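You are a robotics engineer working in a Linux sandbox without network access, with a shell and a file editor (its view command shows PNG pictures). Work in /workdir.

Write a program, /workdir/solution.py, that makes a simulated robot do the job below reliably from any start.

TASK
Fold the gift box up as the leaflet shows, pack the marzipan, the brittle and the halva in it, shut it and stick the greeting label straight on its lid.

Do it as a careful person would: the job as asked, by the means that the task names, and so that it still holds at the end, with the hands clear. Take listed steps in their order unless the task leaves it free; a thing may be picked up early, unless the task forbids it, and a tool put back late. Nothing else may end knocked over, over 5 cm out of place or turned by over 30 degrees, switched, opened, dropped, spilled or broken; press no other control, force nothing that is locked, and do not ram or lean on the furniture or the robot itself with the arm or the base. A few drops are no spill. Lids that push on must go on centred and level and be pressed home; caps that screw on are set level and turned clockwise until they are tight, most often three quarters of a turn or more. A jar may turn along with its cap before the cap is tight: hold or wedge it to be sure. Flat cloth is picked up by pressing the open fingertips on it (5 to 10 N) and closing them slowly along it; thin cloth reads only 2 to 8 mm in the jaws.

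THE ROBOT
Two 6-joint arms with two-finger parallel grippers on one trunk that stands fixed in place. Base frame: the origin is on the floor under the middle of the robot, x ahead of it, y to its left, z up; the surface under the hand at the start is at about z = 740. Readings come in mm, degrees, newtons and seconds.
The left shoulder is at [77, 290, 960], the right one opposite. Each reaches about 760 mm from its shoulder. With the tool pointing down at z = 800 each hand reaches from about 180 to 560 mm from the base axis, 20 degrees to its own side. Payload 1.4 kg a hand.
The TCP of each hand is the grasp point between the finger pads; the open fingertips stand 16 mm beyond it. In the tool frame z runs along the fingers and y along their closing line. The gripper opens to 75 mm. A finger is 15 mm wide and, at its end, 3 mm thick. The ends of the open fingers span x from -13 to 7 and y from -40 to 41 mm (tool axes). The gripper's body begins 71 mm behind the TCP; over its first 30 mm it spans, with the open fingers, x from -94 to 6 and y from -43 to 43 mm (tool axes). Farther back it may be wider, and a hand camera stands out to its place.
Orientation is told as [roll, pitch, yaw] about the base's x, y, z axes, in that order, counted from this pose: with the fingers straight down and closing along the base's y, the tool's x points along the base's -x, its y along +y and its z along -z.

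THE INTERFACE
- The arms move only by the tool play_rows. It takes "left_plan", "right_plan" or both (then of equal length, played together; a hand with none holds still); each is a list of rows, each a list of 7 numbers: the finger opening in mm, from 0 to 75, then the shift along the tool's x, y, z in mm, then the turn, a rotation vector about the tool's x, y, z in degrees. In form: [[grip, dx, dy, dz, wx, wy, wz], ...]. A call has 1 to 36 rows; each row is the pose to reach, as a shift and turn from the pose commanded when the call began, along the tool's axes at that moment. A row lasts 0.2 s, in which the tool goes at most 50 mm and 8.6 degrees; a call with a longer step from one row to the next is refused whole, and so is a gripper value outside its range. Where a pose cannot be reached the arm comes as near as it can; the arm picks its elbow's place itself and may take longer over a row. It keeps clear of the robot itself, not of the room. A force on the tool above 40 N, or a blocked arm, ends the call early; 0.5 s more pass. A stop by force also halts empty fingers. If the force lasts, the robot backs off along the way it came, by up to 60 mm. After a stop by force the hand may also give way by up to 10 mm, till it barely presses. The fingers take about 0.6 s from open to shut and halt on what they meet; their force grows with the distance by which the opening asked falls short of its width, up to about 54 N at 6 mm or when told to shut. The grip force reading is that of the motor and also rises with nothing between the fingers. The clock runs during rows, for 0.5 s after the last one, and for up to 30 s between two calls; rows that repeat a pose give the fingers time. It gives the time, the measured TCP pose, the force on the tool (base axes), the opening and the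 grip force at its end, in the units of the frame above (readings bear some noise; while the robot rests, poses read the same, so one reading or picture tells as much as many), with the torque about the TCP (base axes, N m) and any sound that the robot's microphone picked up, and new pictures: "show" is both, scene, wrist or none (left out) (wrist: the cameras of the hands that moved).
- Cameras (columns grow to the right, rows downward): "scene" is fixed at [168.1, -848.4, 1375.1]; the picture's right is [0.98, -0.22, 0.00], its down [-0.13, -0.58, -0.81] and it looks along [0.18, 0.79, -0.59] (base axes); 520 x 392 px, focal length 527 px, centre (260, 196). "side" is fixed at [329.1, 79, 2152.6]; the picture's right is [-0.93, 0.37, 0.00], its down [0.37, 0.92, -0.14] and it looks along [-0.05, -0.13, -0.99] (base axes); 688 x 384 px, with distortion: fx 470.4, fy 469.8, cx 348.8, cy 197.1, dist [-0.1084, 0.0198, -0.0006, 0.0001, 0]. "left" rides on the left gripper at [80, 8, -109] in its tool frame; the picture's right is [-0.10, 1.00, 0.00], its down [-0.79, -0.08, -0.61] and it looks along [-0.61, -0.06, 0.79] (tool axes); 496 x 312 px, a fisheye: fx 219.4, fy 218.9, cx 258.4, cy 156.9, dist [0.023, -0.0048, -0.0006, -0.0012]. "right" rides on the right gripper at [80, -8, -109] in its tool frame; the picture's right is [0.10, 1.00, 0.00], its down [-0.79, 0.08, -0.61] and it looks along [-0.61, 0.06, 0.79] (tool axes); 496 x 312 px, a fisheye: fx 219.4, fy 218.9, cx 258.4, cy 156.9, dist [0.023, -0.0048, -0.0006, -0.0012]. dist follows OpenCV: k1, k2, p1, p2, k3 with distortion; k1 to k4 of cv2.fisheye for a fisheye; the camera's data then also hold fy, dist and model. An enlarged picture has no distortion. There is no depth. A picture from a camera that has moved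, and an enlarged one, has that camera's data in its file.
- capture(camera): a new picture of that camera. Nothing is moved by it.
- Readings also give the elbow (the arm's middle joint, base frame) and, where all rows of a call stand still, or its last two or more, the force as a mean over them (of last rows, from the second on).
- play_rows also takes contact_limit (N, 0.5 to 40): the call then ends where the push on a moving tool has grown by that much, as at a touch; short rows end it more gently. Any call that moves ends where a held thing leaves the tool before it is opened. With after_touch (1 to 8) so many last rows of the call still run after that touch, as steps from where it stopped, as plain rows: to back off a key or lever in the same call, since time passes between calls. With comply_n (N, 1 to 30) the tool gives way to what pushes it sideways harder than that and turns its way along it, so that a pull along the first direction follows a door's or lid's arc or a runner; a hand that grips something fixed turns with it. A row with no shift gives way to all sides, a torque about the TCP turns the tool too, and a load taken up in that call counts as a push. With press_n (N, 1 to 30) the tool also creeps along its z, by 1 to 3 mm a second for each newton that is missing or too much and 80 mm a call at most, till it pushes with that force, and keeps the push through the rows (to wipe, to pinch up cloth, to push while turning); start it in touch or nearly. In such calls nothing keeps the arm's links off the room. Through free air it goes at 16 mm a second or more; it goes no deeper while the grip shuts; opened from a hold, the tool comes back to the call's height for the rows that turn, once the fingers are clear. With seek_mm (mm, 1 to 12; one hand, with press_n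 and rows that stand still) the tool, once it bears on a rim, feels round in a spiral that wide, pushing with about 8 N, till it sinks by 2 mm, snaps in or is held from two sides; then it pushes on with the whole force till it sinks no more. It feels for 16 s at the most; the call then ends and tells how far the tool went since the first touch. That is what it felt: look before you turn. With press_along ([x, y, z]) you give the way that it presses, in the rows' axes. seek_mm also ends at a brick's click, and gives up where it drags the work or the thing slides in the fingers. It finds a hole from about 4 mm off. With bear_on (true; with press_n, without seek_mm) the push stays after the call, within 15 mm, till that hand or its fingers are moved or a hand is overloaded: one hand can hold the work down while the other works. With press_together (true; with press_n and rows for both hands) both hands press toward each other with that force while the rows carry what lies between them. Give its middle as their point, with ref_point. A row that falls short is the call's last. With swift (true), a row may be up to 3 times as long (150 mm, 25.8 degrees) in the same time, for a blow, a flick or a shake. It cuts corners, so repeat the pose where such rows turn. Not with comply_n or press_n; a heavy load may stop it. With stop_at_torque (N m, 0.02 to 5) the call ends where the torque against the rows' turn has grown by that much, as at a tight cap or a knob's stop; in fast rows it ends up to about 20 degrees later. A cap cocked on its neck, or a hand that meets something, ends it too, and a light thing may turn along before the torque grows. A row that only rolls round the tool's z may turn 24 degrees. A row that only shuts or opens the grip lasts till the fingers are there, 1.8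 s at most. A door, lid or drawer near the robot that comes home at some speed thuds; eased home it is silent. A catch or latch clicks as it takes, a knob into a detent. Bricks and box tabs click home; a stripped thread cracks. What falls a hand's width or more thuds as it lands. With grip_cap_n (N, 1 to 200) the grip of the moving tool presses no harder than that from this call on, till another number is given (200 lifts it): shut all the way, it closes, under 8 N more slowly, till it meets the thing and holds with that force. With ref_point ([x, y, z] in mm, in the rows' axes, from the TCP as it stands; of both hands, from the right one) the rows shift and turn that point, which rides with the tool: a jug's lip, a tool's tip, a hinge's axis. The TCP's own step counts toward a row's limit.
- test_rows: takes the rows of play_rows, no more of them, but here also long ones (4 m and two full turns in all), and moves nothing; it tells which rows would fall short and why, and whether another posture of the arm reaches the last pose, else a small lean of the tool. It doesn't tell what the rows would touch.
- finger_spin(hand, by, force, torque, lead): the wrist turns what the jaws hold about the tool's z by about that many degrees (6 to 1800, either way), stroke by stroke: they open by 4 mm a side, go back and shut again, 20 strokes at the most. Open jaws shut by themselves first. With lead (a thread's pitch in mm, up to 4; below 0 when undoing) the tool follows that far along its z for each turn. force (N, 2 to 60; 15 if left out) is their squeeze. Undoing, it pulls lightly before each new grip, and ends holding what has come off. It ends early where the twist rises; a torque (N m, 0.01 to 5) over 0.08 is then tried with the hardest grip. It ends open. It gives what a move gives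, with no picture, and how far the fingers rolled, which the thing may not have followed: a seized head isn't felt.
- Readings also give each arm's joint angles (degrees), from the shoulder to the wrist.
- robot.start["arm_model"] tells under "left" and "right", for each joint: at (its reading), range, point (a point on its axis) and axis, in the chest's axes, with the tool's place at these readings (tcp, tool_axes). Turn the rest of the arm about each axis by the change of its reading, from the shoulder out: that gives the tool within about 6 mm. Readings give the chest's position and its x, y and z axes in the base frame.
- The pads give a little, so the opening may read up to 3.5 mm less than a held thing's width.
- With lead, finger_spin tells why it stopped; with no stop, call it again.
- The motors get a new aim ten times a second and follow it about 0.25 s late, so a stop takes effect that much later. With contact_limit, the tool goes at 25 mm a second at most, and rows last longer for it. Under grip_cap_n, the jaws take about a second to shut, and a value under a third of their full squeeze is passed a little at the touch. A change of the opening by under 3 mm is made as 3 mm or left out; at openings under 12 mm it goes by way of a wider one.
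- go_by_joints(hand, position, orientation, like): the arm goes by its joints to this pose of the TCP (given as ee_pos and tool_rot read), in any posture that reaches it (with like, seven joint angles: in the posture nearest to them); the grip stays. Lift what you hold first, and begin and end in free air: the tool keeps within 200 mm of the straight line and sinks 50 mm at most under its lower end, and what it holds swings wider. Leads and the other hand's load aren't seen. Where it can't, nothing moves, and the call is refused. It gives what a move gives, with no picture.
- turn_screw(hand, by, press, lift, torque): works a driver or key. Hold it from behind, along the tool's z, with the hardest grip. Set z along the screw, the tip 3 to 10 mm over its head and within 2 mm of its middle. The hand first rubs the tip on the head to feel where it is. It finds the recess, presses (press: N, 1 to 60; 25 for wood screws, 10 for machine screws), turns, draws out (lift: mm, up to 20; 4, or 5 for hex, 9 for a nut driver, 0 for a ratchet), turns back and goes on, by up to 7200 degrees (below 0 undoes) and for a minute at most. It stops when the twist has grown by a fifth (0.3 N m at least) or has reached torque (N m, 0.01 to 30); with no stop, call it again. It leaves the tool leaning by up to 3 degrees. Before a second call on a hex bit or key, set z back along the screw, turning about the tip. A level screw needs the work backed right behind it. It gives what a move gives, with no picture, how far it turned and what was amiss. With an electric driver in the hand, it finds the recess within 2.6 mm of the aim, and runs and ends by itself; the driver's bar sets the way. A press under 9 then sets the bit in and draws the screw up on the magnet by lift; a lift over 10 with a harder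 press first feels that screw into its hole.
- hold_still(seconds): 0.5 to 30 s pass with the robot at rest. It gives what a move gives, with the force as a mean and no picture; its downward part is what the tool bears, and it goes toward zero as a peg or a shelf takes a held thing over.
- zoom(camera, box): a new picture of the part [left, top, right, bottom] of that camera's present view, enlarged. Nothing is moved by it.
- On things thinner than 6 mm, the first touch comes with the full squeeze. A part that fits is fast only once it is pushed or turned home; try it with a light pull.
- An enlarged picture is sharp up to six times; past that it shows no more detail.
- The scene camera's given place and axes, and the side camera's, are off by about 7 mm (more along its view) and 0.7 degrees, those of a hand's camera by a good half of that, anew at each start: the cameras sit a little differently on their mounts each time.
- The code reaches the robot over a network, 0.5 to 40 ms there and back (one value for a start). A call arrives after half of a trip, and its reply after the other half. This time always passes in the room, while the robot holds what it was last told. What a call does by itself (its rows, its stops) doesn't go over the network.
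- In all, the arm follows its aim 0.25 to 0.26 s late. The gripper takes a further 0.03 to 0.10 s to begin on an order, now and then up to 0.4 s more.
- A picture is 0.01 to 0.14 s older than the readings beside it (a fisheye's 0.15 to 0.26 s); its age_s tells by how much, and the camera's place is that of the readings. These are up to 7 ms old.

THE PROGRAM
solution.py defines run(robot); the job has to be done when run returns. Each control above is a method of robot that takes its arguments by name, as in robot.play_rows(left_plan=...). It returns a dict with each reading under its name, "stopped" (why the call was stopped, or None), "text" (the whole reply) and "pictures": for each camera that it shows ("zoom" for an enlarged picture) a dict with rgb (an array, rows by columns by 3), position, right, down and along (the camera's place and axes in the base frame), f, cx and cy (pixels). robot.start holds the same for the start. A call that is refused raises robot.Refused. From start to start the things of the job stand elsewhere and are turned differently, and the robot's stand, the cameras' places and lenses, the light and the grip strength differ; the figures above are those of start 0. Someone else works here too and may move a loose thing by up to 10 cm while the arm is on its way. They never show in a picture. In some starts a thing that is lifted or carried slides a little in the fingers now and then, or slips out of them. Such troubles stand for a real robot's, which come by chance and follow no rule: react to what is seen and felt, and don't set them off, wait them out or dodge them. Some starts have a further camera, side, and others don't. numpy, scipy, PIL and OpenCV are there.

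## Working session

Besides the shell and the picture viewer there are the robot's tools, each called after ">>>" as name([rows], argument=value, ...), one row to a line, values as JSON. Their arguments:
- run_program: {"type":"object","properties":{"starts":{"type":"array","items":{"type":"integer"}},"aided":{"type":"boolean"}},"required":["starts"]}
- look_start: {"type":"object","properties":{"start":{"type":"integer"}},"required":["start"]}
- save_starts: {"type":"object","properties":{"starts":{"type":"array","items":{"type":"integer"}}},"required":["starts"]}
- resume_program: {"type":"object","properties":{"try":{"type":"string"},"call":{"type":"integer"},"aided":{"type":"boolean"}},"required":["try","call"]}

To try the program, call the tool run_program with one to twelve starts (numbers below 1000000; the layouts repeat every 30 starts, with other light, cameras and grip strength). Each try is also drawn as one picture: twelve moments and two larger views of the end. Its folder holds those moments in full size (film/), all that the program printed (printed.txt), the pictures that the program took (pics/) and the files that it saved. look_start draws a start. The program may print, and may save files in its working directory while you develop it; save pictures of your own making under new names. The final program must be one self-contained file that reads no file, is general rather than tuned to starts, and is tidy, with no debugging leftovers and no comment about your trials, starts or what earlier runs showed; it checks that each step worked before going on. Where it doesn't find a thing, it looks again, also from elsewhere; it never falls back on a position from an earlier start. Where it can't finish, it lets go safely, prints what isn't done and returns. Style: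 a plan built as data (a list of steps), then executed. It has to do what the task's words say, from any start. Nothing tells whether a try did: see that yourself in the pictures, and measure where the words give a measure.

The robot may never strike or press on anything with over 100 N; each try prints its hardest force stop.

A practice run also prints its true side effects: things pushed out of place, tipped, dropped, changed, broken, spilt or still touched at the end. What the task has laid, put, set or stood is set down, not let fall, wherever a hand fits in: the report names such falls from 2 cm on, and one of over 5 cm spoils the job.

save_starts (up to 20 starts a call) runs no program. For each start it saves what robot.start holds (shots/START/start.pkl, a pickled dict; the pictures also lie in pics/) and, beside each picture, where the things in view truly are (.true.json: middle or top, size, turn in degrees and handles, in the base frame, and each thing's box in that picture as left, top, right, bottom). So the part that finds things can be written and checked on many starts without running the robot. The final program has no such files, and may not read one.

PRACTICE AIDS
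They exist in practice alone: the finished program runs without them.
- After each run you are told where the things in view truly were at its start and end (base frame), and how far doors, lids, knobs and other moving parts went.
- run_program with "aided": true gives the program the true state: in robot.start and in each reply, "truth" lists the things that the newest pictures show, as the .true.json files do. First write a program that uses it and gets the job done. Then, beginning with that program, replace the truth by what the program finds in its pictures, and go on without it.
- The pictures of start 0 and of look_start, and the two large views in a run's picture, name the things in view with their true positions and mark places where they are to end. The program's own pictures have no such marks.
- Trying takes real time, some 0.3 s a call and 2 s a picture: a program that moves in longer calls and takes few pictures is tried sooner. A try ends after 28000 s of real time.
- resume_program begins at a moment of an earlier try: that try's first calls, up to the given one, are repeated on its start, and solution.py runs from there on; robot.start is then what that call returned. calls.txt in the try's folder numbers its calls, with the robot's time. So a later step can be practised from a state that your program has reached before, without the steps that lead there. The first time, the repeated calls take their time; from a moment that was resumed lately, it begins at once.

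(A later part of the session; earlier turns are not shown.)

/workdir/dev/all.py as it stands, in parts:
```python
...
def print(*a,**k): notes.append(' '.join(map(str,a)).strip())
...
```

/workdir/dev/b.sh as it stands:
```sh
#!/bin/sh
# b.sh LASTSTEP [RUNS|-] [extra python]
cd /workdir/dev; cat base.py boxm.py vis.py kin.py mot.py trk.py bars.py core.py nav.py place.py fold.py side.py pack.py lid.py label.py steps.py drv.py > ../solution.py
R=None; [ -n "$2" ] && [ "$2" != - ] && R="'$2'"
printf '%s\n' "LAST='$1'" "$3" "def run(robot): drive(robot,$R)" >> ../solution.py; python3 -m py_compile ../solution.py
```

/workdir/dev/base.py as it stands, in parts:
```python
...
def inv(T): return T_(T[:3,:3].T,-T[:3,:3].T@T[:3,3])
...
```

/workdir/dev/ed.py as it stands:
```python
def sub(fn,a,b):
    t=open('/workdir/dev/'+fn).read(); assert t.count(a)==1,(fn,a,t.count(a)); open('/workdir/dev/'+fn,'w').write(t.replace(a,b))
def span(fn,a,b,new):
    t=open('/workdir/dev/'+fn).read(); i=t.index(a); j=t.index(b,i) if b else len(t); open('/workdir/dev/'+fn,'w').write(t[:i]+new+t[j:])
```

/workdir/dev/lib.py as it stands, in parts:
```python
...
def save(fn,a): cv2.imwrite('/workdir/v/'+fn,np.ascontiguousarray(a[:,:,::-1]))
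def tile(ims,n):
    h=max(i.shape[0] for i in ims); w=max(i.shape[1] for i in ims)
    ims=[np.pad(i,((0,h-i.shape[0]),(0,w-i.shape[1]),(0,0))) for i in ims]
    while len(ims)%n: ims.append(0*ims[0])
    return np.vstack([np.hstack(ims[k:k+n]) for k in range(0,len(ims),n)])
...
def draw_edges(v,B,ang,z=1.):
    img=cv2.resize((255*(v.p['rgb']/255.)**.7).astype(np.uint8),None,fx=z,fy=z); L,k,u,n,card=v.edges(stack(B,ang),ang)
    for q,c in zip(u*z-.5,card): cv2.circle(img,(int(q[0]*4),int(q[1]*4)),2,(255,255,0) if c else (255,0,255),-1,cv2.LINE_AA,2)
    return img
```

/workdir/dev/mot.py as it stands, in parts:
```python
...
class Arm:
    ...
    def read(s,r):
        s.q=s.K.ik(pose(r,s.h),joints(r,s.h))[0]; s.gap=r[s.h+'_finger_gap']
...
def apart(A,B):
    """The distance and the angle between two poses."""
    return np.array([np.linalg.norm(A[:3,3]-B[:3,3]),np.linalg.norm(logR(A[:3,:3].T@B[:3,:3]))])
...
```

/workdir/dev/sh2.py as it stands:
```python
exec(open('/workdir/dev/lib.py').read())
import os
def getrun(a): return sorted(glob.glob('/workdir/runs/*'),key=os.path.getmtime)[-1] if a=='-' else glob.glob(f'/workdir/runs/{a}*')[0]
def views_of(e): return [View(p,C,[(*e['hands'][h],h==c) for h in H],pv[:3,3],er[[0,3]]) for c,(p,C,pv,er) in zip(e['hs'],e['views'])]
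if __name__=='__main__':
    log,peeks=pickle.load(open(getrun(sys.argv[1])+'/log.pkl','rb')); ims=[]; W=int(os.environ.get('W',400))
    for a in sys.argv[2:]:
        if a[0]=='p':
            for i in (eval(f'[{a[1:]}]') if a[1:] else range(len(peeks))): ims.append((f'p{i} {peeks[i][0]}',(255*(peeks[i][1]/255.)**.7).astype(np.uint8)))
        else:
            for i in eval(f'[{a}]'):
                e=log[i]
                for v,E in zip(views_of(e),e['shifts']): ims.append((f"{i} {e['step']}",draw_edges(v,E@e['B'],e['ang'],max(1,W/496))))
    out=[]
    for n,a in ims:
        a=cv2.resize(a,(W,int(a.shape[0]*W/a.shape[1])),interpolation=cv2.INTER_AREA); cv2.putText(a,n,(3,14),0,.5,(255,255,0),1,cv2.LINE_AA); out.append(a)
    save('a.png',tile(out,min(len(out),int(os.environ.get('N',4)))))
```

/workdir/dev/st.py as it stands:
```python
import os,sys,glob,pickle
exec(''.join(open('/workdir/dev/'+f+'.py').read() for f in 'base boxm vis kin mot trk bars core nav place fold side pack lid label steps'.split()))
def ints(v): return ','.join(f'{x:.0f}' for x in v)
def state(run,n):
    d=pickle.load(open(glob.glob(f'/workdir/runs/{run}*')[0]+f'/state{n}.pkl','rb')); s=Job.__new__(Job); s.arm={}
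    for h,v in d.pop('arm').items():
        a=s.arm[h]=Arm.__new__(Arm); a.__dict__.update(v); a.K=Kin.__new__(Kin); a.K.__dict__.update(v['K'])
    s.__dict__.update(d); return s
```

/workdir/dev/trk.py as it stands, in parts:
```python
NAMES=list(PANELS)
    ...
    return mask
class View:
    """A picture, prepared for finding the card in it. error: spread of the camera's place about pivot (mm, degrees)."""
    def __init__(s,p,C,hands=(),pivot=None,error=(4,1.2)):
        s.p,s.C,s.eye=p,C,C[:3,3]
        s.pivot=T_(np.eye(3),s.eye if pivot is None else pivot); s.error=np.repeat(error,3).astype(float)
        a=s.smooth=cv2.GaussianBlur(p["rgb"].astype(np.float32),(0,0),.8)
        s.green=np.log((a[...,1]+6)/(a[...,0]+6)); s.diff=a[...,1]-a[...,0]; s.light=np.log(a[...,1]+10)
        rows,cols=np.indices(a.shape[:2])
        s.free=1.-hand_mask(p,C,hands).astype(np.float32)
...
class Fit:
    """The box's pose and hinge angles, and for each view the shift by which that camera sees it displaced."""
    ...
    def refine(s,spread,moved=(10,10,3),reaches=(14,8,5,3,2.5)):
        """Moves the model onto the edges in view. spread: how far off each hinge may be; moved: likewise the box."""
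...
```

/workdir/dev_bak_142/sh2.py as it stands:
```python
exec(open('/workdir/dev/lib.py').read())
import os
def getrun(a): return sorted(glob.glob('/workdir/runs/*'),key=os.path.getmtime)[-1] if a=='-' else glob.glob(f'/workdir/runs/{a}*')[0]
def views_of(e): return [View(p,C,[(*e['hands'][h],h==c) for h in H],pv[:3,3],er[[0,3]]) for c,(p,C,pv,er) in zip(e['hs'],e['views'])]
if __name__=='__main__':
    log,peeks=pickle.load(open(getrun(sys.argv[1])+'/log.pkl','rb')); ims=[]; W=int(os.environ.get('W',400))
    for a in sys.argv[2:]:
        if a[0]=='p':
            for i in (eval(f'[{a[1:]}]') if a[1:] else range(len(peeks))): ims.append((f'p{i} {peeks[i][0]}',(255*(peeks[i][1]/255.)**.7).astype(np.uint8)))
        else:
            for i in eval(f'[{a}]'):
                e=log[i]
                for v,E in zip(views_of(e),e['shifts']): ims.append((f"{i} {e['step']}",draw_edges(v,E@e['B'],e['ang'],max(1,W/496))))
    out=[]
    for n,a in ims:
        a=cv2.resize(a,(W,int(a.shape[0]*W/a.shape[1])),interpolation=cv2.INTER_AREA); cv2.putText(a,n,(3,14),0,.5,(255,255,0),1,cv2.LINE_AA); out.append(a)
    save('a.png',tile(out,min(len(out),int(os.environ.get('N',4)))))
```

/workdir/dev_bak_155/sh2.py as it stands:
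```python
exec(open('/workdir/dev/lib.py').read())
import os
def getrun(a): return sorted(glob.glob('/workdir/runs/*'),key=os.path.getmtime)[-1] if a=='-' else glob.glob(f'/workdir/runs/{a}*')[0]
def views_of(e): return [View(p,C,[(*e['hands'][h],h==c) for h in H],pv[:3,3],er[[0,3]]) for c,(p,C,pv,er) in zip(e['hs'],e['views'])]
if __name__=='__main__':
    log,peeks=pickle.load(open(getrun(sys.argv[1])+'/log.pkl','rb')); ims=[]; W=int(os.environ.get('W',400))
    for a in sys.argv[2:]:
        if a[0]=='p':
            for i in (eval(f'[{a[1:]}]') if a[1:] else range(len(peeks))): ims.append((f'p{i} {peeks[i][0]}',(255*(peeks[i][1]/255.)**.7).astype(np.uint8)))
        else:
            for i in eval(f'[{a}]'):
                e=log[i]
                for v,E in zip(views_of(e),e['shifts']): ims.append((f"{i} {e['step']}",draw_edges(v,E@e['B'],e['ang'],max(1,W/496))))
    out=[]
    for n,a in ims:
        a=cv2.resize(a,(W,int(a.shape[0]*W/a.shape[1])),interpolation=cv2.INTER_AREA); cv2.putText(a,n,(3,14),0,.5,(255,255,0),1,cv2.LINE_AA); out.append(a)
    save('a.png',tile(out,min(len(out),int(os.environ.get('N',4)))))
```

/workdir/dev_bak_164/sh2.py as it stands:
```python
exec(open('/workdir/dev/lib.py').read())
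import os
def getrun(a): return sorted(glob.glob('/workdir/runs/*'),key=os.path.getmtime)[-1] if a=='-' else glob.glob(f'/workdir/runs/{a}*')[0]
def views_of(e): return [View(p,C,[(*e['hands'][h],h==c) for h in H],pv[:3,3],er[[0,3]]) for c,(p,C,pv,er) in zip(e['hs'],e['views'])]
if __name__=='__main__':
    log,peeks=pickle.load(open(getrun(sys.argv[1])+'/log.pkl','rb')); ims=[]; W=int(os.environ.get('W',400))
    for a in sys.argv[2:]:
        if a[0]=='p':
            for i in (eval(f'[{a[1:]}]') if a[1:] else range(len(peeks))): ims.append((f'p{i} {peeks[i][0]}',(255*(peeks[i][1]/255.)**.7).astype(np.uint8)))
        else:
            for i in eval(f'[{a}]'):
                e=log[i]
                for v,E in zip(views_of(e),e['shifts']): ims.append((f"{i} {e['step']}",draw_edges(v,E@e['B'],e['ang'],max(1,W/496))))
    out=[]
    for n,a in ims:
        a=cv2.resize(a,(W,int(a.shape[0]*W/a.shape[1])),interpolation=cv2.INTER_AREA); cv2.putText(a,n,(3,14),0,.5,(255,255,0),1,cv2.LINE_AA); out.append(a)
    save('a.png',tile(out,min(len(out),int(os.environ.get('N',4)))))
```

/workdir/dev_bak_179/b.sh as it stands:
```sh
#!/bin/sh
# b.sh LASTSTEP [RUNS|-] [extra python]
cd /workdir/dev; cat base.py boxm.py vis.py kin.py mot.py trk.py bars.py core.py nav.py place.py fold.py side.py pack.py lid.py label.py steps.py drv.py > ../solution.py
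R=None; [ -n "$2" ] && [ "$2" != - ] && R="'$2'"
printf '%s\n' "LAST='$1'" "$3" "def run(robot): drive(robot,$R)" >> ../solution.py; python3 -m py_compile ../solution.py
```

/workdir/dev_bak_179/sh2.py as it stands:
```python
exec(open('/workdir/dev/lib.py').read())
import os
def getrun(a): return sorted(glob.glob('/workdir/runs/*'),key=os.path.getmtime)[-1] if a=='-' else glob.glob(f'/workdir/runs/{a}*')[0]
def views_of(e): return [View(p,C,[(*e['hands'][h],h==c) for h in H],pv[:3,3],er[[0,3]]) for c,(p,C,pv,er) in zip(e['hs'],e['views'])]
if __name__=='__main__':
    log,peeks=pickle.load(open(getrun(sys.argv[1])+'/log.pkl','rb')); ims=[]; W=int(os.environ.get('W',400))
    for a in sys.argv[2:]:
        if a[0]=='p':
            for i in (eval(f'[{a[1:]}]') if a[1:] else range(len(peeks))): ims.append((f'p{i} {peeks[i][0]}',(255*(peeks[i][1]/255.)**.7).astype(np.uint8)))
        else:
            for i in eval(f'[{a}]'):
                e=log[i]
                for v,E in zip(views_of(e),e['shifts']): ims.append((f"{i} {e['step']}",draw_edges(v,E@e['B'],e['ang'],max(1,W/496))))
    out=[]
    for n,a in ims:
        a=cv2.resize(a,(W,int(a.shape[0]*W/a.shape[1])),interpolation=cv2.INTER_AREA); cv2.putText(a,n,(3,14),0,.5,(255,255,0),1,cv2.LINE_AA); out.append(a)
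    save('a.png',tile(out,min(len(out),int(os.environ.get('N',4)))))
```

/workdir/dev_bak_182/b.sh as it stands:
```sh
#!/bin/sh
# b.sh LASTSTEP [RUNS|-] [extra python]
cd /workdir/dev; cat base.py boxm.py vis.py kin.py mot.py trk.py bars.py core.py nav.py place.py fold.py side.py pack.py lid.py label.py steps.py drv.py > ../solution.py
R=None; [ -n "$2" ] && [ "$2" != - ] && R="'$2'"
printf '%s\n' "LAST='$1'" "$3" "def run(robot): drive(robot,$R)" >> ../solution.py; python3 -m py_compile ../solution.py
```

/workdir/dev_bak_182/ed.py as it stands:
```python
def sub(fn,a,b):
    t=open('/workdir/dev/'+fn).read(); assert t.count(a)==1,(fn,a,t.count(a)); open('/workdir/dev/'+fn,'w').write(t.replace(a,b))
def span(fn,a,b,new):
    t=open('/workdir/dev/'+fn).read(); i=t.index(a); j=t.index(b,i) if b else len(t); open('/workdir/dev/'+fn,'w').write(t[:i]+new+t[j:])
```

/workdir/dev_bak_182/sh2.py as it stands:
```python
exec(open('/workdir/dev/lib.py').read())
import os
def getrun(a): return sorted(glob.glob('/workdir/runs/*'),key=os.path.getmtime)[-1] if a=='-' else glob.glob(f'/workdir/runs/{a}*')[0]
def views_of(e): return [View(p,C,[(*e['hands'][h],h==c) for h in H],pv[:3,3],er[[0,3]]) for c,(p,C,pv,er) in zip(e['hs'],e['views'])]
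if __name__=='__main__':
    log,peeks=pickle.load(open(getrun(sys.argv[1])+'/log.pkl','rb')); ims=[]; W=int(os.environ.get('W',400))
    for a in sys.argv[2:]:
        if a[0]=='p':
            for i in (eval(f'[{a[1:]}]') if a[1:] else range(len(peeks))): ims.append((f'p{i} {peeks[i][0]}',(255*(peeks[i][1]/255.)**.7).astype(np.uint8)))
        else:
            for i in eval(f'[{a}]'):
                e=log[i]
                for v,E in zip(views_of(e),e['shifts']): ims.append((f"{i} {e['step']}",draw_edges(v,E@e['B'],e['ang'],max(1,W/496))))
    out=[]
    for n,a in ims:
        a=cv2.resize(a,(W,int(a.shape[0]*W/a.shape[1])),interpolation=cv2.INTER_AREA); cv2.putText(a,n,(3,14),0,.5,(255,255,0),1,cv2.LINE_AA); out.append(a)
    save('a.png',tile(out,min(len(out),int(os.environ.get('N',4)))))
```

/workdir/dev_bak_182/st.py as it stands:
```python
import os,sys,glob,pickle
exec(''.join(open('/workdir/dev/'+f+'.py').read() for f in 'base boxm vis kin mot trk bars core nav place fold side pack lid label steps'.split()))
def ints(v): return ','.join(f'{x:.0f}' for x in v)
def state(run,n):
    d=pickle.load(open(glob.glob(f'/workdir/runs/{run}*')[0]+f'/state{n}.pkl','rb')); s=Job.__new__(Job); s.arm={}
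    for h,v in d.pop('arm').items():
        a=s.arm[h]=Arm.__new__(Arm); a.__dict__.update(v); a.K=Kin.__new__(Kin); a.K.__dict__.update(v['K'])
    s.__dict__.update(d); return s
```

View /workdir/v/a.png

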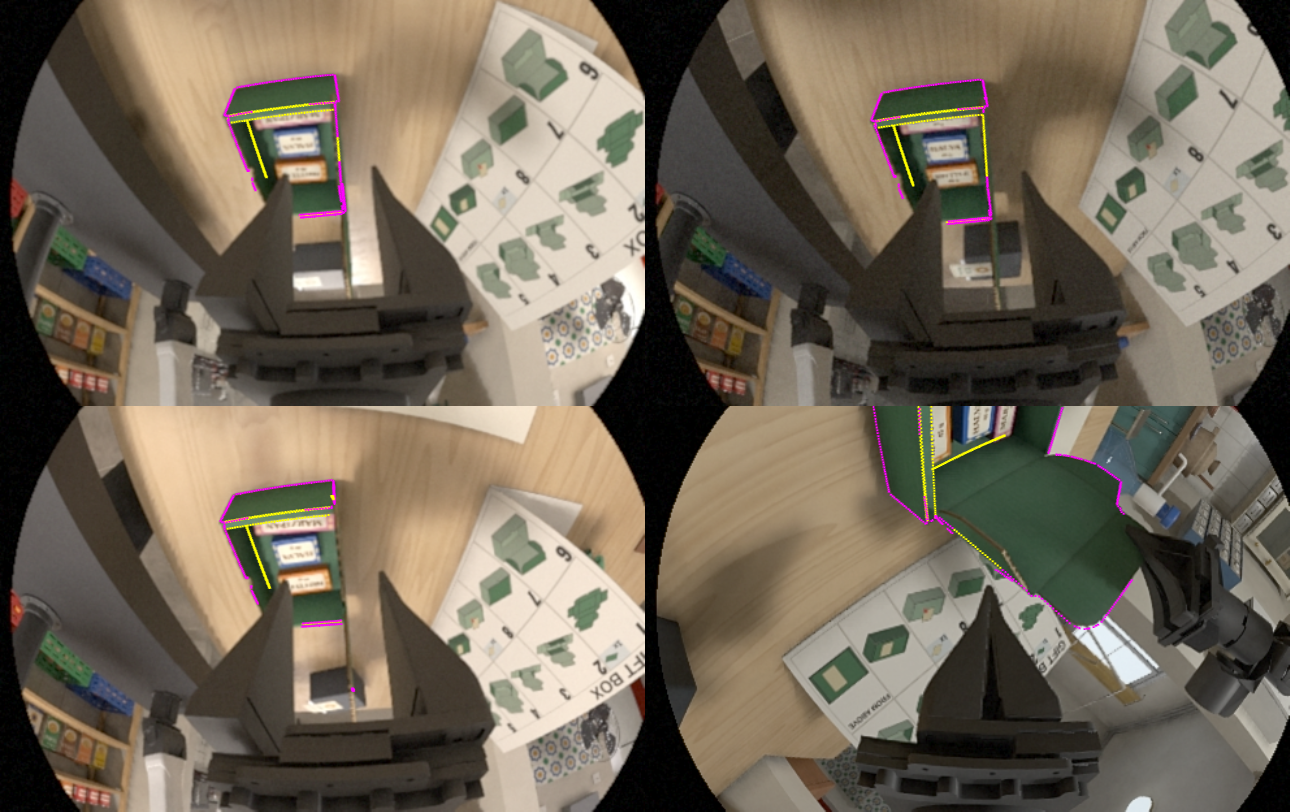

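```bash
cd /workdir; sed -n 52,142p dev/trk.py | cut -c1-250
```

```text
    def __init__(s,p,C,hands=(),pivot=None,error=(4,1.2)):
        s.p,s.C,s.eye=p,C,C[:3,3]
        s.pivot=T_(np.eye(3),s.eye if pivot is None else pivot); s.error=np.repeat(error,3).astype(float)
        a=s.smooth=cv2.GaussianBlur(p["rgb"].astype(np.float32),(0,0),.8)
        s.green=np.log((a[...,1]+6)/(a[...,0]+6)); s.diff=a[...,1]-a[...,0]; s.light=np.log(a[...,1]+10)
        rows,cols=np.indices(a.shape[:2])
        s.free=1.-hand_mask(p,C,hands).astype(np.float32)
        s.grey=cv2.erode(hand_mask(p,C,[hand for hand in hands if hand[2]]),np.ones((15,15)))>0
        if p.get('model')=='fisheye': s.free[np.hypot(cols-p['cx'],rows-p['cy'])>236]=0
        s.evidence=cv2.resize(np.clip(s.green/.2,-1,1)*s.free,None,fx=.5,fy=.5,interpolation=cv2.INTER_AREA)
    def px(s,P): return project(s.p,P,s.C)
    def shift(s,x): return s.pivot@delta(x)@inv(s.pivot)
    def edges(s,F,ang):
        """The rim points that should show: place on the panel, panel, pixel, outward normal, and whether card lies beyond."""
        fold=np.array([ang.get(n,0.) for n in NAMES]+[0])[RIM_HINGE]
        use=(RIM_HINGE<0)|(fold>30)
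        k,N,fold,cut=RIM_PANEL[use],RIM_OUT[use],fold[use],RIM_HINGE[use]<0
        side=np.sign(np.einsum('nj,nj->n',s.eye-F[k,:3,3],F[k,:3,2]))
        L=RIM[use]+side[:,None]*[0,0,HALF_T]-N*(np.where(side>0,1.1,-.5)*HALF_T*np.tan(np.radians(np.minimum(fold,140))/2))[:,None]
        P=carry(F,L,k); u=s.px(P); far=np.linalg.norm(P-s.eye,axis=1)
        t=s.px(carry(F,L+np.cross([0,0,1],N),k))-u; n=np.c_[t[:,1],-t[:,0]]/(np.linalg.norm(t,axis=1)[:,None]+1e-9)
        scale=((s.px(carry(F,L+N,k))-u)*n).sum(1); n*=np.sign(scale)[:,None]; scale=np.abs(scale)
        band=((s.px(carry(F,L-side[:,None]*[0,0,2*HALF_T],k))-u)*n).sum(1)
        ok=(scale>.12)&((P-s.eye)@s.C[:3,2]>.2*far)&(sample(s.free,u[:,None])[:,0]>.99)&((1-first_hit(F,s.eye,P,k))*far<2.5)
        beyond=first_hit(F,s.eye,carry(F,L+N*(3/np.maximum(scale,.3))[:,None],k),k)
        card=np.isfinite(beyond)&~(cut&(band>1.2))
        ok&=~(card&cut&((beyond-1)*far<6))
        return L[ok],k[ok],u[ok],n[ok],card[ok]
    def response(s,u,n,card,reach):
        """How much each place along the normals looks like the card's edge."""
        t=np.arange(-reach-2,reach+2.1,.5); pts=u[:,None]+t[None,:,None]*n[:,None]
        g,l,free,d=(sample(m,pts) for m in (s.green,s.light,s.free,s.diff))
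        colour=np.clip((g[:,:-8]-.08)/.1,0,1)*np.clip((g[:,:-8]-np.minimum(g[:,6:-2],g[:,8:])-.06)/.12,0,1)
        colour*=np.clip((d[:,2:-6]-d[:,6:-2])/np.maximum(d[:,:-8],3),0,None)
        shade=np.clip((np.minimum(g[:,:-8],g[:,8:])-.08)/.1,0,1)*np.abs(l[:,2:-6]-l[:,6:-2])*2.5
        return t[4:-4],np.nan_to_num(np.where(card[:,None],np.maximum(colour,shade),colour)*free[:,:-8]*free[:,8:])
    def score(s,F,ang,reach=2):
        """Rim points that lie on an edge count for the model, the others against it."""
        L,k,u,n,card=s.edges(F,ang)
        if len(u)==0: return 0.
        t,r=s.response(u,n,card,reach)
        return float(((np.minimum(r/.4,1)*np.exp(-.5*(t/reach)**2)).max(1)-np.where(card,.2,.4)).sum())
    def cover(s,F):
        """How much green the model covers in the picture, less what else it covers."""
        mask=np.zeros(s.evidence.shape,np.uint8)
        for panel,outline in zip(F,OUTLINES): cv2.fillPoly(mask,[(s.px(tf(panel,outline))*4).astype(np.int32)],1,cv2.LINE_8,3)
        return float(s.evidence[mask>0].sum())
def planar(x,y,yaw,z=0.): return T_(Rz(yaw),[x,y,z])
def side_angles(outer,angle,fold):
    """The three hinges of a side flap, with its outer wall at an angle and the rest folded over by 0 to 90."""
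    top=np.interp(fold,(0,65,90),(0,25,90))
    return {outer:angle,'top'+outer[-1]:top,'inner'+outer[-1]:2*fold-top}
class Fit:
    """The box's pose and hinge angles, and for each view the shift by which that camera sees it displaced."""
    def __init__(s,views,B,ang):
        s.views,s.B,s.ang=views,B,dict(ang); s.shifts=[np.eye(4)]*len(views); s.errors=np.zeros((len(views),6))
        s.count=0; s.share=0.; s.sigma={}; s.seen={}
    def score(s): return sum(v.score(E@stack(s.B,s.ang),s.ang) for v,E in zip(s.views,s.shifts))
    def scan(s,name,low,high):
        """Tries a hinge over its range and keeps the angle that the pictures bear out best."""
        tries=[{name:a} for a in np.arange(low,high+1,3.)]
        if name.startswith('outer'): tries=[side_angles(name,a,fold) for a in np.arange(low,high+1,6.) for fold in (0,4,8,12,17,23,30,42,54,66,78,90)]
        def merit(tried):
            F=stack(s.B,s.ang|tried)
            if carry(F,RIM,RIM_PANEL)[:,2].min()<s.B[2,3]-15: return -1e6-abs(tried[name]-s.ang[name])
            return sum(v.score(E@F,s.ang|tried,3)+.1*v.cover(E@F) for v,E in zip(s.views,s.shifts))-.06*abs(tried[name]-s.ang[name])
        s.ang.update(max(tries,key=merit))
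    def refine(s,spread,moved=(10,10,3),reaches=(14,8,5,3,2.5)):
        """Moves the model onto the edges in view. spread: how far off each hinge may be; moved: likewise the box."""
        free=list(spread); m=3+6*len(s.views); B,ang=s.B,s.ang
        x=np.r_[np.zeros(3),s.errors.ravel(),np.zeros(len(free))]
        prior=1/np.concatenate([moved,*[v.error for v in s.views],[spread[n] for n in free]])
        def state(x): return B@planar(*x[:3]),{**ang,**{n:ang.get(n,0.)+d for n,d in zip(free,x[m:])}},[v.shift(e) for v,e in zip(s.views,x[3:m].reshape(-1,6))]
        for reach in reaches:
            s.B,s.ang,s.shifts=state(x); F=stack(s.B,s.ang); found=[]; tally=[]
            for v,E in zip(s.views,s.shifts):
                L,k,u,n,card=v.edges(E@F,s.ang); off=top=np.zeros(0)
                if len(u):
                    t,r=v.response(u,n,card,reach); off,top=peak(r*np.exp(-.5*(t/reach)**2),t)
                ok=top>.12; found.append((L[ok],k[ok],(u+off[:,None]*n)[ok],n[ok],np.where(card,.6,1)[ok]))
                tally.append(np.c_[k,card,ok&(np.abs(off)<1.3)])
            if sum(len(f[0]) for f in found)<20: return s
            def misses(x):
                B,ang,shifts=state(x); F=stack(B,ang)
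                return np.concatenate([((v.px(carry(E@F,L,k))-goal)*n).sum(1)*w for v,E,(L,k,goal,n,w) in zip(s.views,shifts,found)])
            x,_,A=robust_fit(misses,x,max(.6,reach/4),2,prior*2)
        s.B,s.ang,s.shifts=state(x); s.errors=x[3:m].reshape(-1,6); k,card,good=np.vstack(tally).T
        s.count=int(good.sum()); s.share=good[card==0].sum()/max(1,(card==0).sum())
        s.sigma=dict(zip(free,2*np.sqrt(np.diag(np.linalg.inv(A)))[m:])); s.seen={n:int(good[k==j].sum()) for j,n in enumerate(NAMES)}
        return s
    def sound(s): return s.count>60 and s.share>.62
```

```bash
cd /workdir; cp dev/trk.py /tmp/trk_old.py; python3 - <<'E'
exec(open('/workdir/dev/ed.py').read())
sub('trk.py',"""        side=np.sign(np.einsum('nj,nj->n',s.eye-F[k,:3,3],F[k,:3,2]))""","""        above=np.einsum('nj,nj->n',s.eye-F[k,:3,3],F[k,:3,2]); side=np.sign(above)""")
sub('trk.py',"ok=(scale>.12)&","ok=(scale>.12)&(np.abs(above)>EDGE_ON*far)&")
sub('trk.py',"class View","EDGE_ON=.07\nclass View")
E
cat > /tmp/refit.py <<'E'
exec(open('/workdir/dev/st.py').read())
def getrun(a): return glob.glob(f'/workdir/runs/{a}*')[0]
def views_of(e): return [View(p,C,[(*e['hands'][h],h==c) for h in H],pv[:3,3],er[[0,3]]) for c,(p,C,pv,er) in zip(e['hs'],e['views'])]
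for run in sys.argv[1:]:
    log,_=pickle.load(open(getrun(run)+'/log.pkl','rb'))
    for i,e in enumerate(log):
        if int(re.match(r'\d+',e['step'])[0])<27 and i%3: continue
        out=[]; fs=[]
        for EDGE_ON in (0,.07,.13):
            f=Fit(views_of(e),e['B'],e['ang']).refine({n:2. for n in NAMES if e['ang'][n]>5 and n[:3] in('lid','tuc','win','top','inn')},(5,5,2),(12,8,5,3,2.5)); fs.append(f); out.append(f'{f.count} {f.share:.2f} {apart(fs[0].shifts[0]@fs[0].B,f.shifts[0]@f.B)[0]:.1f}')
        if fs[0].share<.72 or max(apart(fs[0].shifts[0]@fs[0].B,f.shifts[0]@f.B)[0] for f in fs)>1.5: print(run,i,e['step'],' | '.join(out))
E
OMP_NUM_THREADS=1 python3 /tmp/refit.py 184_start2 184_start8 180_start13
```

```text
184_start2 36 20slide_box 419 0.69 0.0 | 419 0.69 0.0 | 419 0.69 0.0
184_start2 47 36hold_tuck 349 0.56 0.0 | 348 0.62 0.1 | 348 0.62 0.1
184_start2 49 38hold_tuck 404 0.71 0.0 | 393 0.76 0.3 | 393 0.76 0.3
184_start2 58 49stick_label 354 0.69 0.0 | 354 0.69 0.0 | 354 0.69 0.0
184_start2 59 49stick_label 333 0.69 0.0 | 333 0.69 0.0 | 333 0.69 0.0
184_start8 47 36hold_tuck 318 0.63 0.0 | 323 0.71 1.6 | 323 0.71 1.6
184_start8 49 38hold_tuck 323 0.53 0.0 | 314 0.57 0.1 | 327 0.73 0.5
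184_start8 51 40hold_tuck 300 0.64 0.0 | 292 0.63 2.9 | 294 0.64 2.9
184_start8 52 41crease_wing 409 0.65 0.0 | 409 0.65 0.0 | 409 0.65 0.0
184_start8 54 41crease_wing 420 0.70 0.0 | 420 0.70 0.0 | 420 0.71 0.0
184_start8 56 41crease_wing 403 0.71 0.0 | 405 0.72 0.0 | 405 0.72 0.0
184_start8 57 41crease_wing 346 0.67 0.0 | 333 0.68 0.3 | 340 0.69 0.0
180_start13 9 7lift_front 261 0.67 0.0 | 261 0.67 0.0 | 261 0.67 0.0
180_start13 33 17crease_ear 292 0.63 0.0 | 292 0.63 0.0 | 292 0.63 0.0
180_start13 39 19slide_box 437 0.71 0.0 | 437 0.71 0.0 | 436 0.71 0.0
180_start13 45 25hold_side_wall 498 0.68 0.0 | 467 0.71 0.2 | 468 0.77 0.8
180_start13 47 29recover 943 0.68 0.0 | 943 0.68 0.0 | 944 0.68 0.0
180_start13 54 39pack 402 0.62 0.0 | 402 0.62 0.0 | 402 0.62 0.0
180_start13 56 43pack 387 0.63 0.0 | 387 0.63 0.0 | 387 0.63 0.0
180_start13 57 46pack 457 0.69 0.0 | 457 0.69 0.0 | 457 0.69 0.0
180_start13 60 48crease_wing 385 0.68 0.0 | 385 0.68 0.0 | 385 0.68 0.0
180_start13 61 48crease_wing 420 0.70 0.0 | 420 0.70 0.0 | 420 0.70 0.0
180_start13 62 48crease_wing 385 0.71 0.0 | 385 0.71 0.0 | 385 0.71 0.0
180_start13 68 56recover 1033 0.69 0.0 | 1033 0.69 0.0 | 1020 0.69 0.0
180_start13 70 58crease_wing 459 0.67 0.0 | 459 0.68 0.0 | 434 0.69 0.3
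180_start13 71 58crease_wing 384 0.63 0.0 | 384 0.63 0.0 | 384 0.63 0.0
```

```bash
cd /workdir; python3 - <<'E'
import glob,re,pickle,numpy as np
exec(open('/workdir/dev/base.py').read())
for run in sorted(glob.glob('runs/1[678]*_start*')):
    try: log,_=pickle.load(open(run+'/log.pkl','rb'))
    except Exception: continue
    if len(log)<30: continue
    D=np.array([np.r_[(inv(e['trueB'])@e['B'])[:2,3],np.degrees(np.arctan2(*(inv(e['trueB'])@e['B'])[[1,0],0]))] for e in log]); med=np.median(D,0); out=[]
    for m in re.finditer(r'look#(\d+) (\w+) (\d+) (0\.\d+) d(\S+)',open(run+'/log.txt').read()):
        if float(m[4])<.63:
            i=int(m[1]); out.append(f"{log[i]['step'][2:8]}:{m[3]}/{m[4][1:]}/{np.linalg.norm(D[i,:2]-med[:2]):.0f},{abs(D[i,2]-med[2]):.0f}")
    if out: print(run[5:],*out)
E
```

```text
164_start1 shut_l:300/.58/1,0
164_start17 stick_:308/.62/2,0
164_start20 slide_:347/.60/2,0
164_start5 prise_:375/.42/3,2
174_start12 shut_l:413/.59/4,0
174_start3 shut_l:218/.47/38,0 shut_l:696/.52/1,1 recove:662/.49/1,0 recove:652/.55/2,2 recove:585/.58/2,1 stick_:130/.36/22,1 recove:569/.47/2,1 recove:581/.44/3,0 recove:544/.45/3,0 recove:591/.40/3,1 recove:572/.44/4,0 recove:539/.47/2,0 recove:584/.40/2,1 recove:581/.45/0,1 recove:565/.43/3,0
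174_start5 slide_:350/.58/6,0
180_start12 aise_f:170/.56/0,0
180_start13 crease:343/.56/4,0 crease:182/.47/8,1 crease:291/.62/0,0 pack:389/.59/6,3
184_start2 hold_t:281/.57/2,3
184_start6 hold_t:293/.54/7,2
184_start8 crease:327/.57/14,0 hold_t:320/.59/9,0 hold_t:355/.60/3,3
```

```bash
cd /workdir; python3 - <<'E'
exec(open('/workdir/dev/ed.py').read())
sub('trk.py',"EDGE_ON=.07\n","")
sub('trk.py',"np.abs(above)>EDGE_ON*far","np.abs(above)>.12*far")
sub('trk.py',"return s.count>60 and s.share>.62","return s.count>60 and s.share>(.52 if s.count>200 else .62)")
E
dev/b.sh crease_wing 184 'MAXT=0; PEEK=3; WATCH=("lid","tuck","wingR","back"); WPEEK=dict(size=130,at=(50,-40,140))'
```

```text
(no output)
```

>>> resume_program(try="184_start8", call=364, aided=true)

```text
start 8: the program ran to its end; ended at 811 s after 9 calls; force stops 0; side effects: eid box flap is still touched; picture: runs/185_start8/film.png
truly, at the start (base frame, mm): gift box middle [258.0, -9.0, 741.0], turned -86.0 degrees; marzipan middle [607.0, 224.0, 757.0], turned 82.0 degrees; gift box inside top [262.0, -8.0, 743.0], turned -86.0 degrees; brittle middle [525.0, 230.0, 756.0], turned 86.0 degrees; halva middle [443.0, 235.0, 757.0], turned 90.0 degrees; greeting label middle [393.0, -468.0, 815.0], turned -68.0 degrees; gift box right outer wall middle [266.0, -138.0, 741.0], turned to 0.0 degrees (shut 90.0, open 0.0); gift box right back ear middle [357.0, -125.0, 741.0], turned to 0.0 degrees (shut 90.0, open 0.0); gift box right wall top middle [268.0, -173.0, 741.0], turned to 0.0 degrees (shut 90.0, open 0.0); gift box right inner wall middle [270.0, -207.0, 741.0], turned to 0.0 degrees (shut 90.0, open 0.0); gift box back wall middle [351.0, -3.0, 741.0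], turned to -0.0 degrees (shut 90.0, open 0.0); gift box right front ear middle [174.0, -136.0, 741.0], turned to 0.0 degrees (shut 90.0, open 0.0); gift box right lid wing middle [450.0, -107.0, 741.0], turned to 0.0 degrees (shut 90.0, open 0.0); gift box front wall middle [165.0, -14.0, 741.0], turned to 0.0 degrees (shut 90.0, open 0.0); gift box lid middle [442.0, 3.0, 741.0], turned to -0.0 degrees (shut 90.0, open 0.0); gift box left back ear middle [342.0, 119.0, 741.0], turned to 0.0 degrees (shut 90.0, open 0.0)
truly, at the end (base frame, mm): gift box middle [370.0, -30.0, 742.0], turned -81.0 degrees; marzipan middle [359.0, 23.0, 752.0], turned -170.0 degrees; gift box inside top [374.0, -29.0, 743.0], turned -81.0 degrees; brittle middle [380.0, -81.0, 752.0], turned -168.0 degrees; halva middle [370.0, -22.0, 752.0], turned -169.0 degrees; greeting label middle [393.0, -468.0, 815.0], turned -68.0 degrees; gift box tuck flap middle [425.0, -20.0, 953.0], turned to 2.1 degrees (shut 90.0, open 0.0); gift box left lid wing middle [411.0, 89.0, 865.0], turned to 0.1 degrees (shut 90.0, open 0.0); gift box lid middle [429.0, -20.0, 865.0], turned to 1.5 degrees (shut 90.0, open 0.0); gift box right lid wing middle [420.0, -110.0, 866.0], turned to 87.8 degrees (shut 90.0, open 0.0); gift box right wall top middle [385.0, -124.0, 806.0], turned to 88.3 degrees (shut 90.0, open 0.0); gift box left wall top middle [355.0, 64.0, 805.0], turned to 88.1 degrees (shut 90.0, open 0.0); gift box right outer wall middle [385.0, -127.0, 774.0], turned to 89.6 degrees (shut 90.0, open 0.0); gift box right inner wall middle [384.0, -120.0, 775.0], turned to 91.0 degrees (shut 90.0, open 0.0); gift box right front ear middle [351.0, -129.0, 772.0], turned to 89.5 degrees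 (shut 90.0, open 0.0); gift box right back ear middle [418.0, -118.0, 773.0], turned to 89.5 degrees (shut 90.0, open 0.0)
truly, parts that move: gift box right outer wall turns from 90 (shut) to 0 (open) degrees: 0 at the start, -0.1 to 90.3 on the way, 89.6 at the end; gift box right back ear turns from 90 (shut) to 0 (open) degrees: 0 at the start, 0 to 129.5 on the way, 89.5 at the end; gift box right wall top turns from 90 (shut) to 0 (open) degrees: 0 at the start, 0 to 98.2 on the way, 88.3 at the end; gift box right inner wall turns from 90 (shut) to 0 (open) degrees: 0 at the start, 0 to 108.7 on the way, 91 at the end; gift box back wall turns from 90 (shut) to 0 (open) degrees: -0 at the start, -0 to 138.3 on the way, 90 at the end; gift box right front ear turns from 90 (shut) to 0 (open) degrees: 0 at the start, -57.2 to 158 on the way, 89.5 at the end; gift box right lid wing turns from 90 (shut) to 0 (open) degrees: 0 at the start, -0.3 to 148.7 on the way, 87.8 at the end; gift box front wall turns from 90 (shut) to 0 (open) degrees: 0 at the start, 0 to 154.6 on the way, 90.7 at the end
END 41crease_wing 373 []
```

```bash
cd /workdir; cat runs/185_start8/log.txt | cut -c1-170; dev/b.sh crease_wing 184 'MAXT=0; PEEK=3; WATCH=("lid","tuck","wingR","back"); WPEEK=dict(size=130,at=(50,-40,140))
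_w=Dev.crease_wing
import inspect,textwrap
exec(textwrap.dedent(open("/workdir/dev/lid.py").read().split("    def crease_wing")[1].split("    def pin_box")[0].join(["    def cw",""])).replace(">87",">91"))
Dev.crease_wing=cw'
```

```text
  look#0 r 406 0.63 d-7,2,-1
   held 368,-29,8  back=90.0 lid=1.7 tuck=1.9 wingR=148.7 e-1,-2,-3 e-0,3,2
   wing 147 88
41 crease_wing right @ 373 370,-30,9,0 FRONT=90 BACK=90 OUTERL=90 INNERL=95 EARFL=90 EARBL=90 earBR=90 earFR=90 innerR=91 outerR=90 topL=88 topR=88 wingR=88
```

>>> resume_program(try="184_start8", call=364, aided=true)

```text
start 8: the program ran to its end; ended at 836 s after 18 calls; force stops 0; side effects: eid box flap is still touched; picture: runs/186_start8/film.png
truly, at the start (base frame, mm): gift box middle [258.0, -9.0, 741.0], turned -86.0 degrees; marzipan middle [607.0, 224.0, 757.0], turned 82.0 degrees; gift box inside top [262.0, -8.0, 743.0], turned -86.0 degrees; brittle middle [525.0, 230.0, 756.0], turned 86.0 degrees; halva middle [443.0, 235.0, 757.0], turned 90.0 degrees; greeting label middle [393.0, -468.0, 815.0], turned -68.0 degrees; gift box right outer wall middle [266.0, -138.0, 741.0], turned to 0.0 degrees (shut 90.0, open 0.0); gift box right back ear middle [357.0, -125.0, 741.0], turned to 0.0 degrees (shut 90.0, open 0.0); gift box right wall top middle [268.0, -173.0, 741.0], turned to 0.0 degrees (shut 90.0, open 0.0); gift box right inner wall middle [270.0, -207.0, 741.0], turned to 0.0 degrees (shut 90.0, open 0.0); gift box back wall middle [351.0, -3.0, 741.0], turned to -0.0 degrees (shut 90.0, open 0.0); gift box right front ear middle [174.0, -136.0, 741.0], turned to 0.0 degrees (shut 90.0, open 0.0); gift box right lid wing middle [450.0, -107.0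, 741.0], turned to 0.0 degrees (shut 90.0, open 0.0); gift box front wall middle [165.0, -14.0, 741.0], turned to 0.0 degrees (shut 90.0, open 0.0); gift box lid middle [442.0, 3.0, 741.0], turned to -0.0 degrees (shut 90.0, open 0.0); gift box left back ear middle [342.0, 119.0, 741.0], turned to 0.0 degrees (shut 90.0, open 0.0)
truly, at the end (base frame, mm): gift box middle [371.0, -29.0, 741.0], turned -81.0 degrees; marzipan middle [361.0, 23.0, 752.0], turned -171.0 degrees; gift box inside top [375.0, -29.0, 743.0], turned -81.0 degrees; brittle middle [381.0, -81.0, 751.0], turned -168.0 degrees; halva middle [372.0, -21.0, 752.0], turned -169.0 degrees; greeting label middle [393.0, -468.0, 815.0], turned -68.0 degrees; gift box tuck flap middle [431.0, -20.0, 952.0], turned to 3.0 degrees (shut 90.0, open 0.0); gift box left lid wing middle [415.0, 89.0, 865.0], turned to 0.1 degrees (shut 90.0, open 0.0); gift box lid middle [432.0, -20.0, 864.0], turned to 0.2 degrees (shut 90.0, open 0.0); gift box right lid wing middle [423.0, -109.0, 865.0], turned to 91.4 degrees (shut 90.0, open 0.0); gift box right wall top middle [386.0, -123.0, 805.0], turned to 88.3 degrees (shut 90.0, open 0.0); gift box left wall top middle [357.0, 65.0, 805.0], turned to 88.1 degrees (shut 90.0, open 0.0); gift box right outer wall middle [386.0, -127.0, 773.0], turned to 89.6 degrees (shut 90.0, open 0.0); gift box right inner wall middle [385.0, -120.0, 774.0], turned to 91.1 degrees (shut 90.0, open 0.0); gift box back wall middle [432.0, -20.0, 773.0], turned to 89.7 degrees (shut 90.0, open 0.0); gift box left inner wall middle [357.0, 61.0, 774.0], turned to 91.2 degrees (shut 90.0, open 0.0)
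truly, parts that move: gift box right outer wall turns from 90 (shut) to 0 (open) degrees: 0 at the start, 0 to 89.6 on the way, 89.6 at the end; gift box right back ear turns from 90 (shut) to 0 (open) degrees: 0 at the start, 0 to 0 on the way, 0 at the end; gift box right wall top turns from 90 (shut) to 0 (open) degrees: 0 at the start, 0 to 88.3 on the way, 88.3 at the end; gift box right inner wall turns from 90 (shut) to 0 (open) degrees: 0 at the start, 0 to 91.1 on the way, 91.1 at the end; gift box back wall turns from 90 (shut) to 0 (open) degrees: -0 at the start, -0 to 90.4 on the way, 89.7 at the end; gift box right front ear turns from 90 (shut) to 0 (open) degrees: 0 at the start, 0 to 0 on the way, 0 at the end; gift box right lid wing turns from 90 (shut) to 0 (open) degrees: 0 at the start, -0.2 to 153 on the way, 91.4 at the end; gift box front wall turns from 90 (shut) to 0 (open) degrees: 0 at the start, 0 to 90.6 on the way, 90.5 at the end
END 41crease_wing 382 []
```

```bash
cd /workdir; cat runs/186_start8/log.txt | cut -c1-170 | grep -v "^41"; python3 - <<'E'
exec(open('/workdir/dev/sh2.py').read().split("if __name__")[0])
log,_=pickle.load(open(getrun('184_start8')+'/log.pkl','rb')); ims=[]
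for i in range(52,58):
    e=log[i]; print(i,np.round([*e['trueB'][:2,3]]),{k:round(v) for k,v in e['true'].items() if k in('wingR','lid','back','tuck')},{k:round(e['ang'][k]) for k in('wingR','lid','back','tuck')},np.round((inv(e['trueB'])@e['shifts'][0]@e['B'])[:3,3]))
    for v,E in zip(views_of(e),e['shifts']): ims.append(draw_edges(v,E@e['B'],e['ang'],.85))
_,peeks=pickle.load(open(getrun('186_start8')+'/log.pkl','rb'))
ims+=[cv2.resize(p[1],ims[0].shape[1::-1]) for p in peeks]
save('a.png',tile(ims,3))
E
```

```text
  look#0 r 404 0.64 d-7,2,-1
   held 367,-28,8  back=89.9 lid=1.5 tuck=2.3 wingR=147.1 e-0,-1,-3 e0,2,2
   wing 147 87
   held 371,-29,9  back=89.7 lid=0.3 tuck=2.9 wingR=153.0 e-3,-1,-4 e4,1,4
   wing 157 92
52 [368. -26.] {'tuck': 1, 'wingR': 0, 'lid': 2} {'wingR': 2, 'lid': 0, 'back': 90, 'tuck': 0} [-5. -2. -4.]
53 [368. -28.] {'tuck': 2, 'lid': 2, 'wingR': 85} {'wingR': 85, 'lid': 0, 'back': 90, 'tuck': 0} [-10.  -8.   1.]
54 [368. -28.] {'tuck': 2, 'lid': 2, 'wingR': 85} {'wingR': 83, 'lid': 0, 'back': 90, 'tuck': 0} [-8. -2. -6.]
55 [385. -30.] {'tuck': 3, 'lid': 1, 'wingR': 69} {'wingR': 69, 'lid': 0, 'back': 90, 'tuck': 0} [-12. -10.   1.]
56 [385. -30.] {'tuck': 2, 'lid': 1, 'wingR': 69} {'wingR': 68, 'lid': 0, 'back': 90, 'tuck': 0} [-8. -3. -6.]
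57 [397. -38.] {'tuck': 2, 'wingR': 70, 'lid': 2} {'wingR': 56, 'lid': 0, 'back': 90, 'tuck': 0} [-12.  -8.   1.]
```

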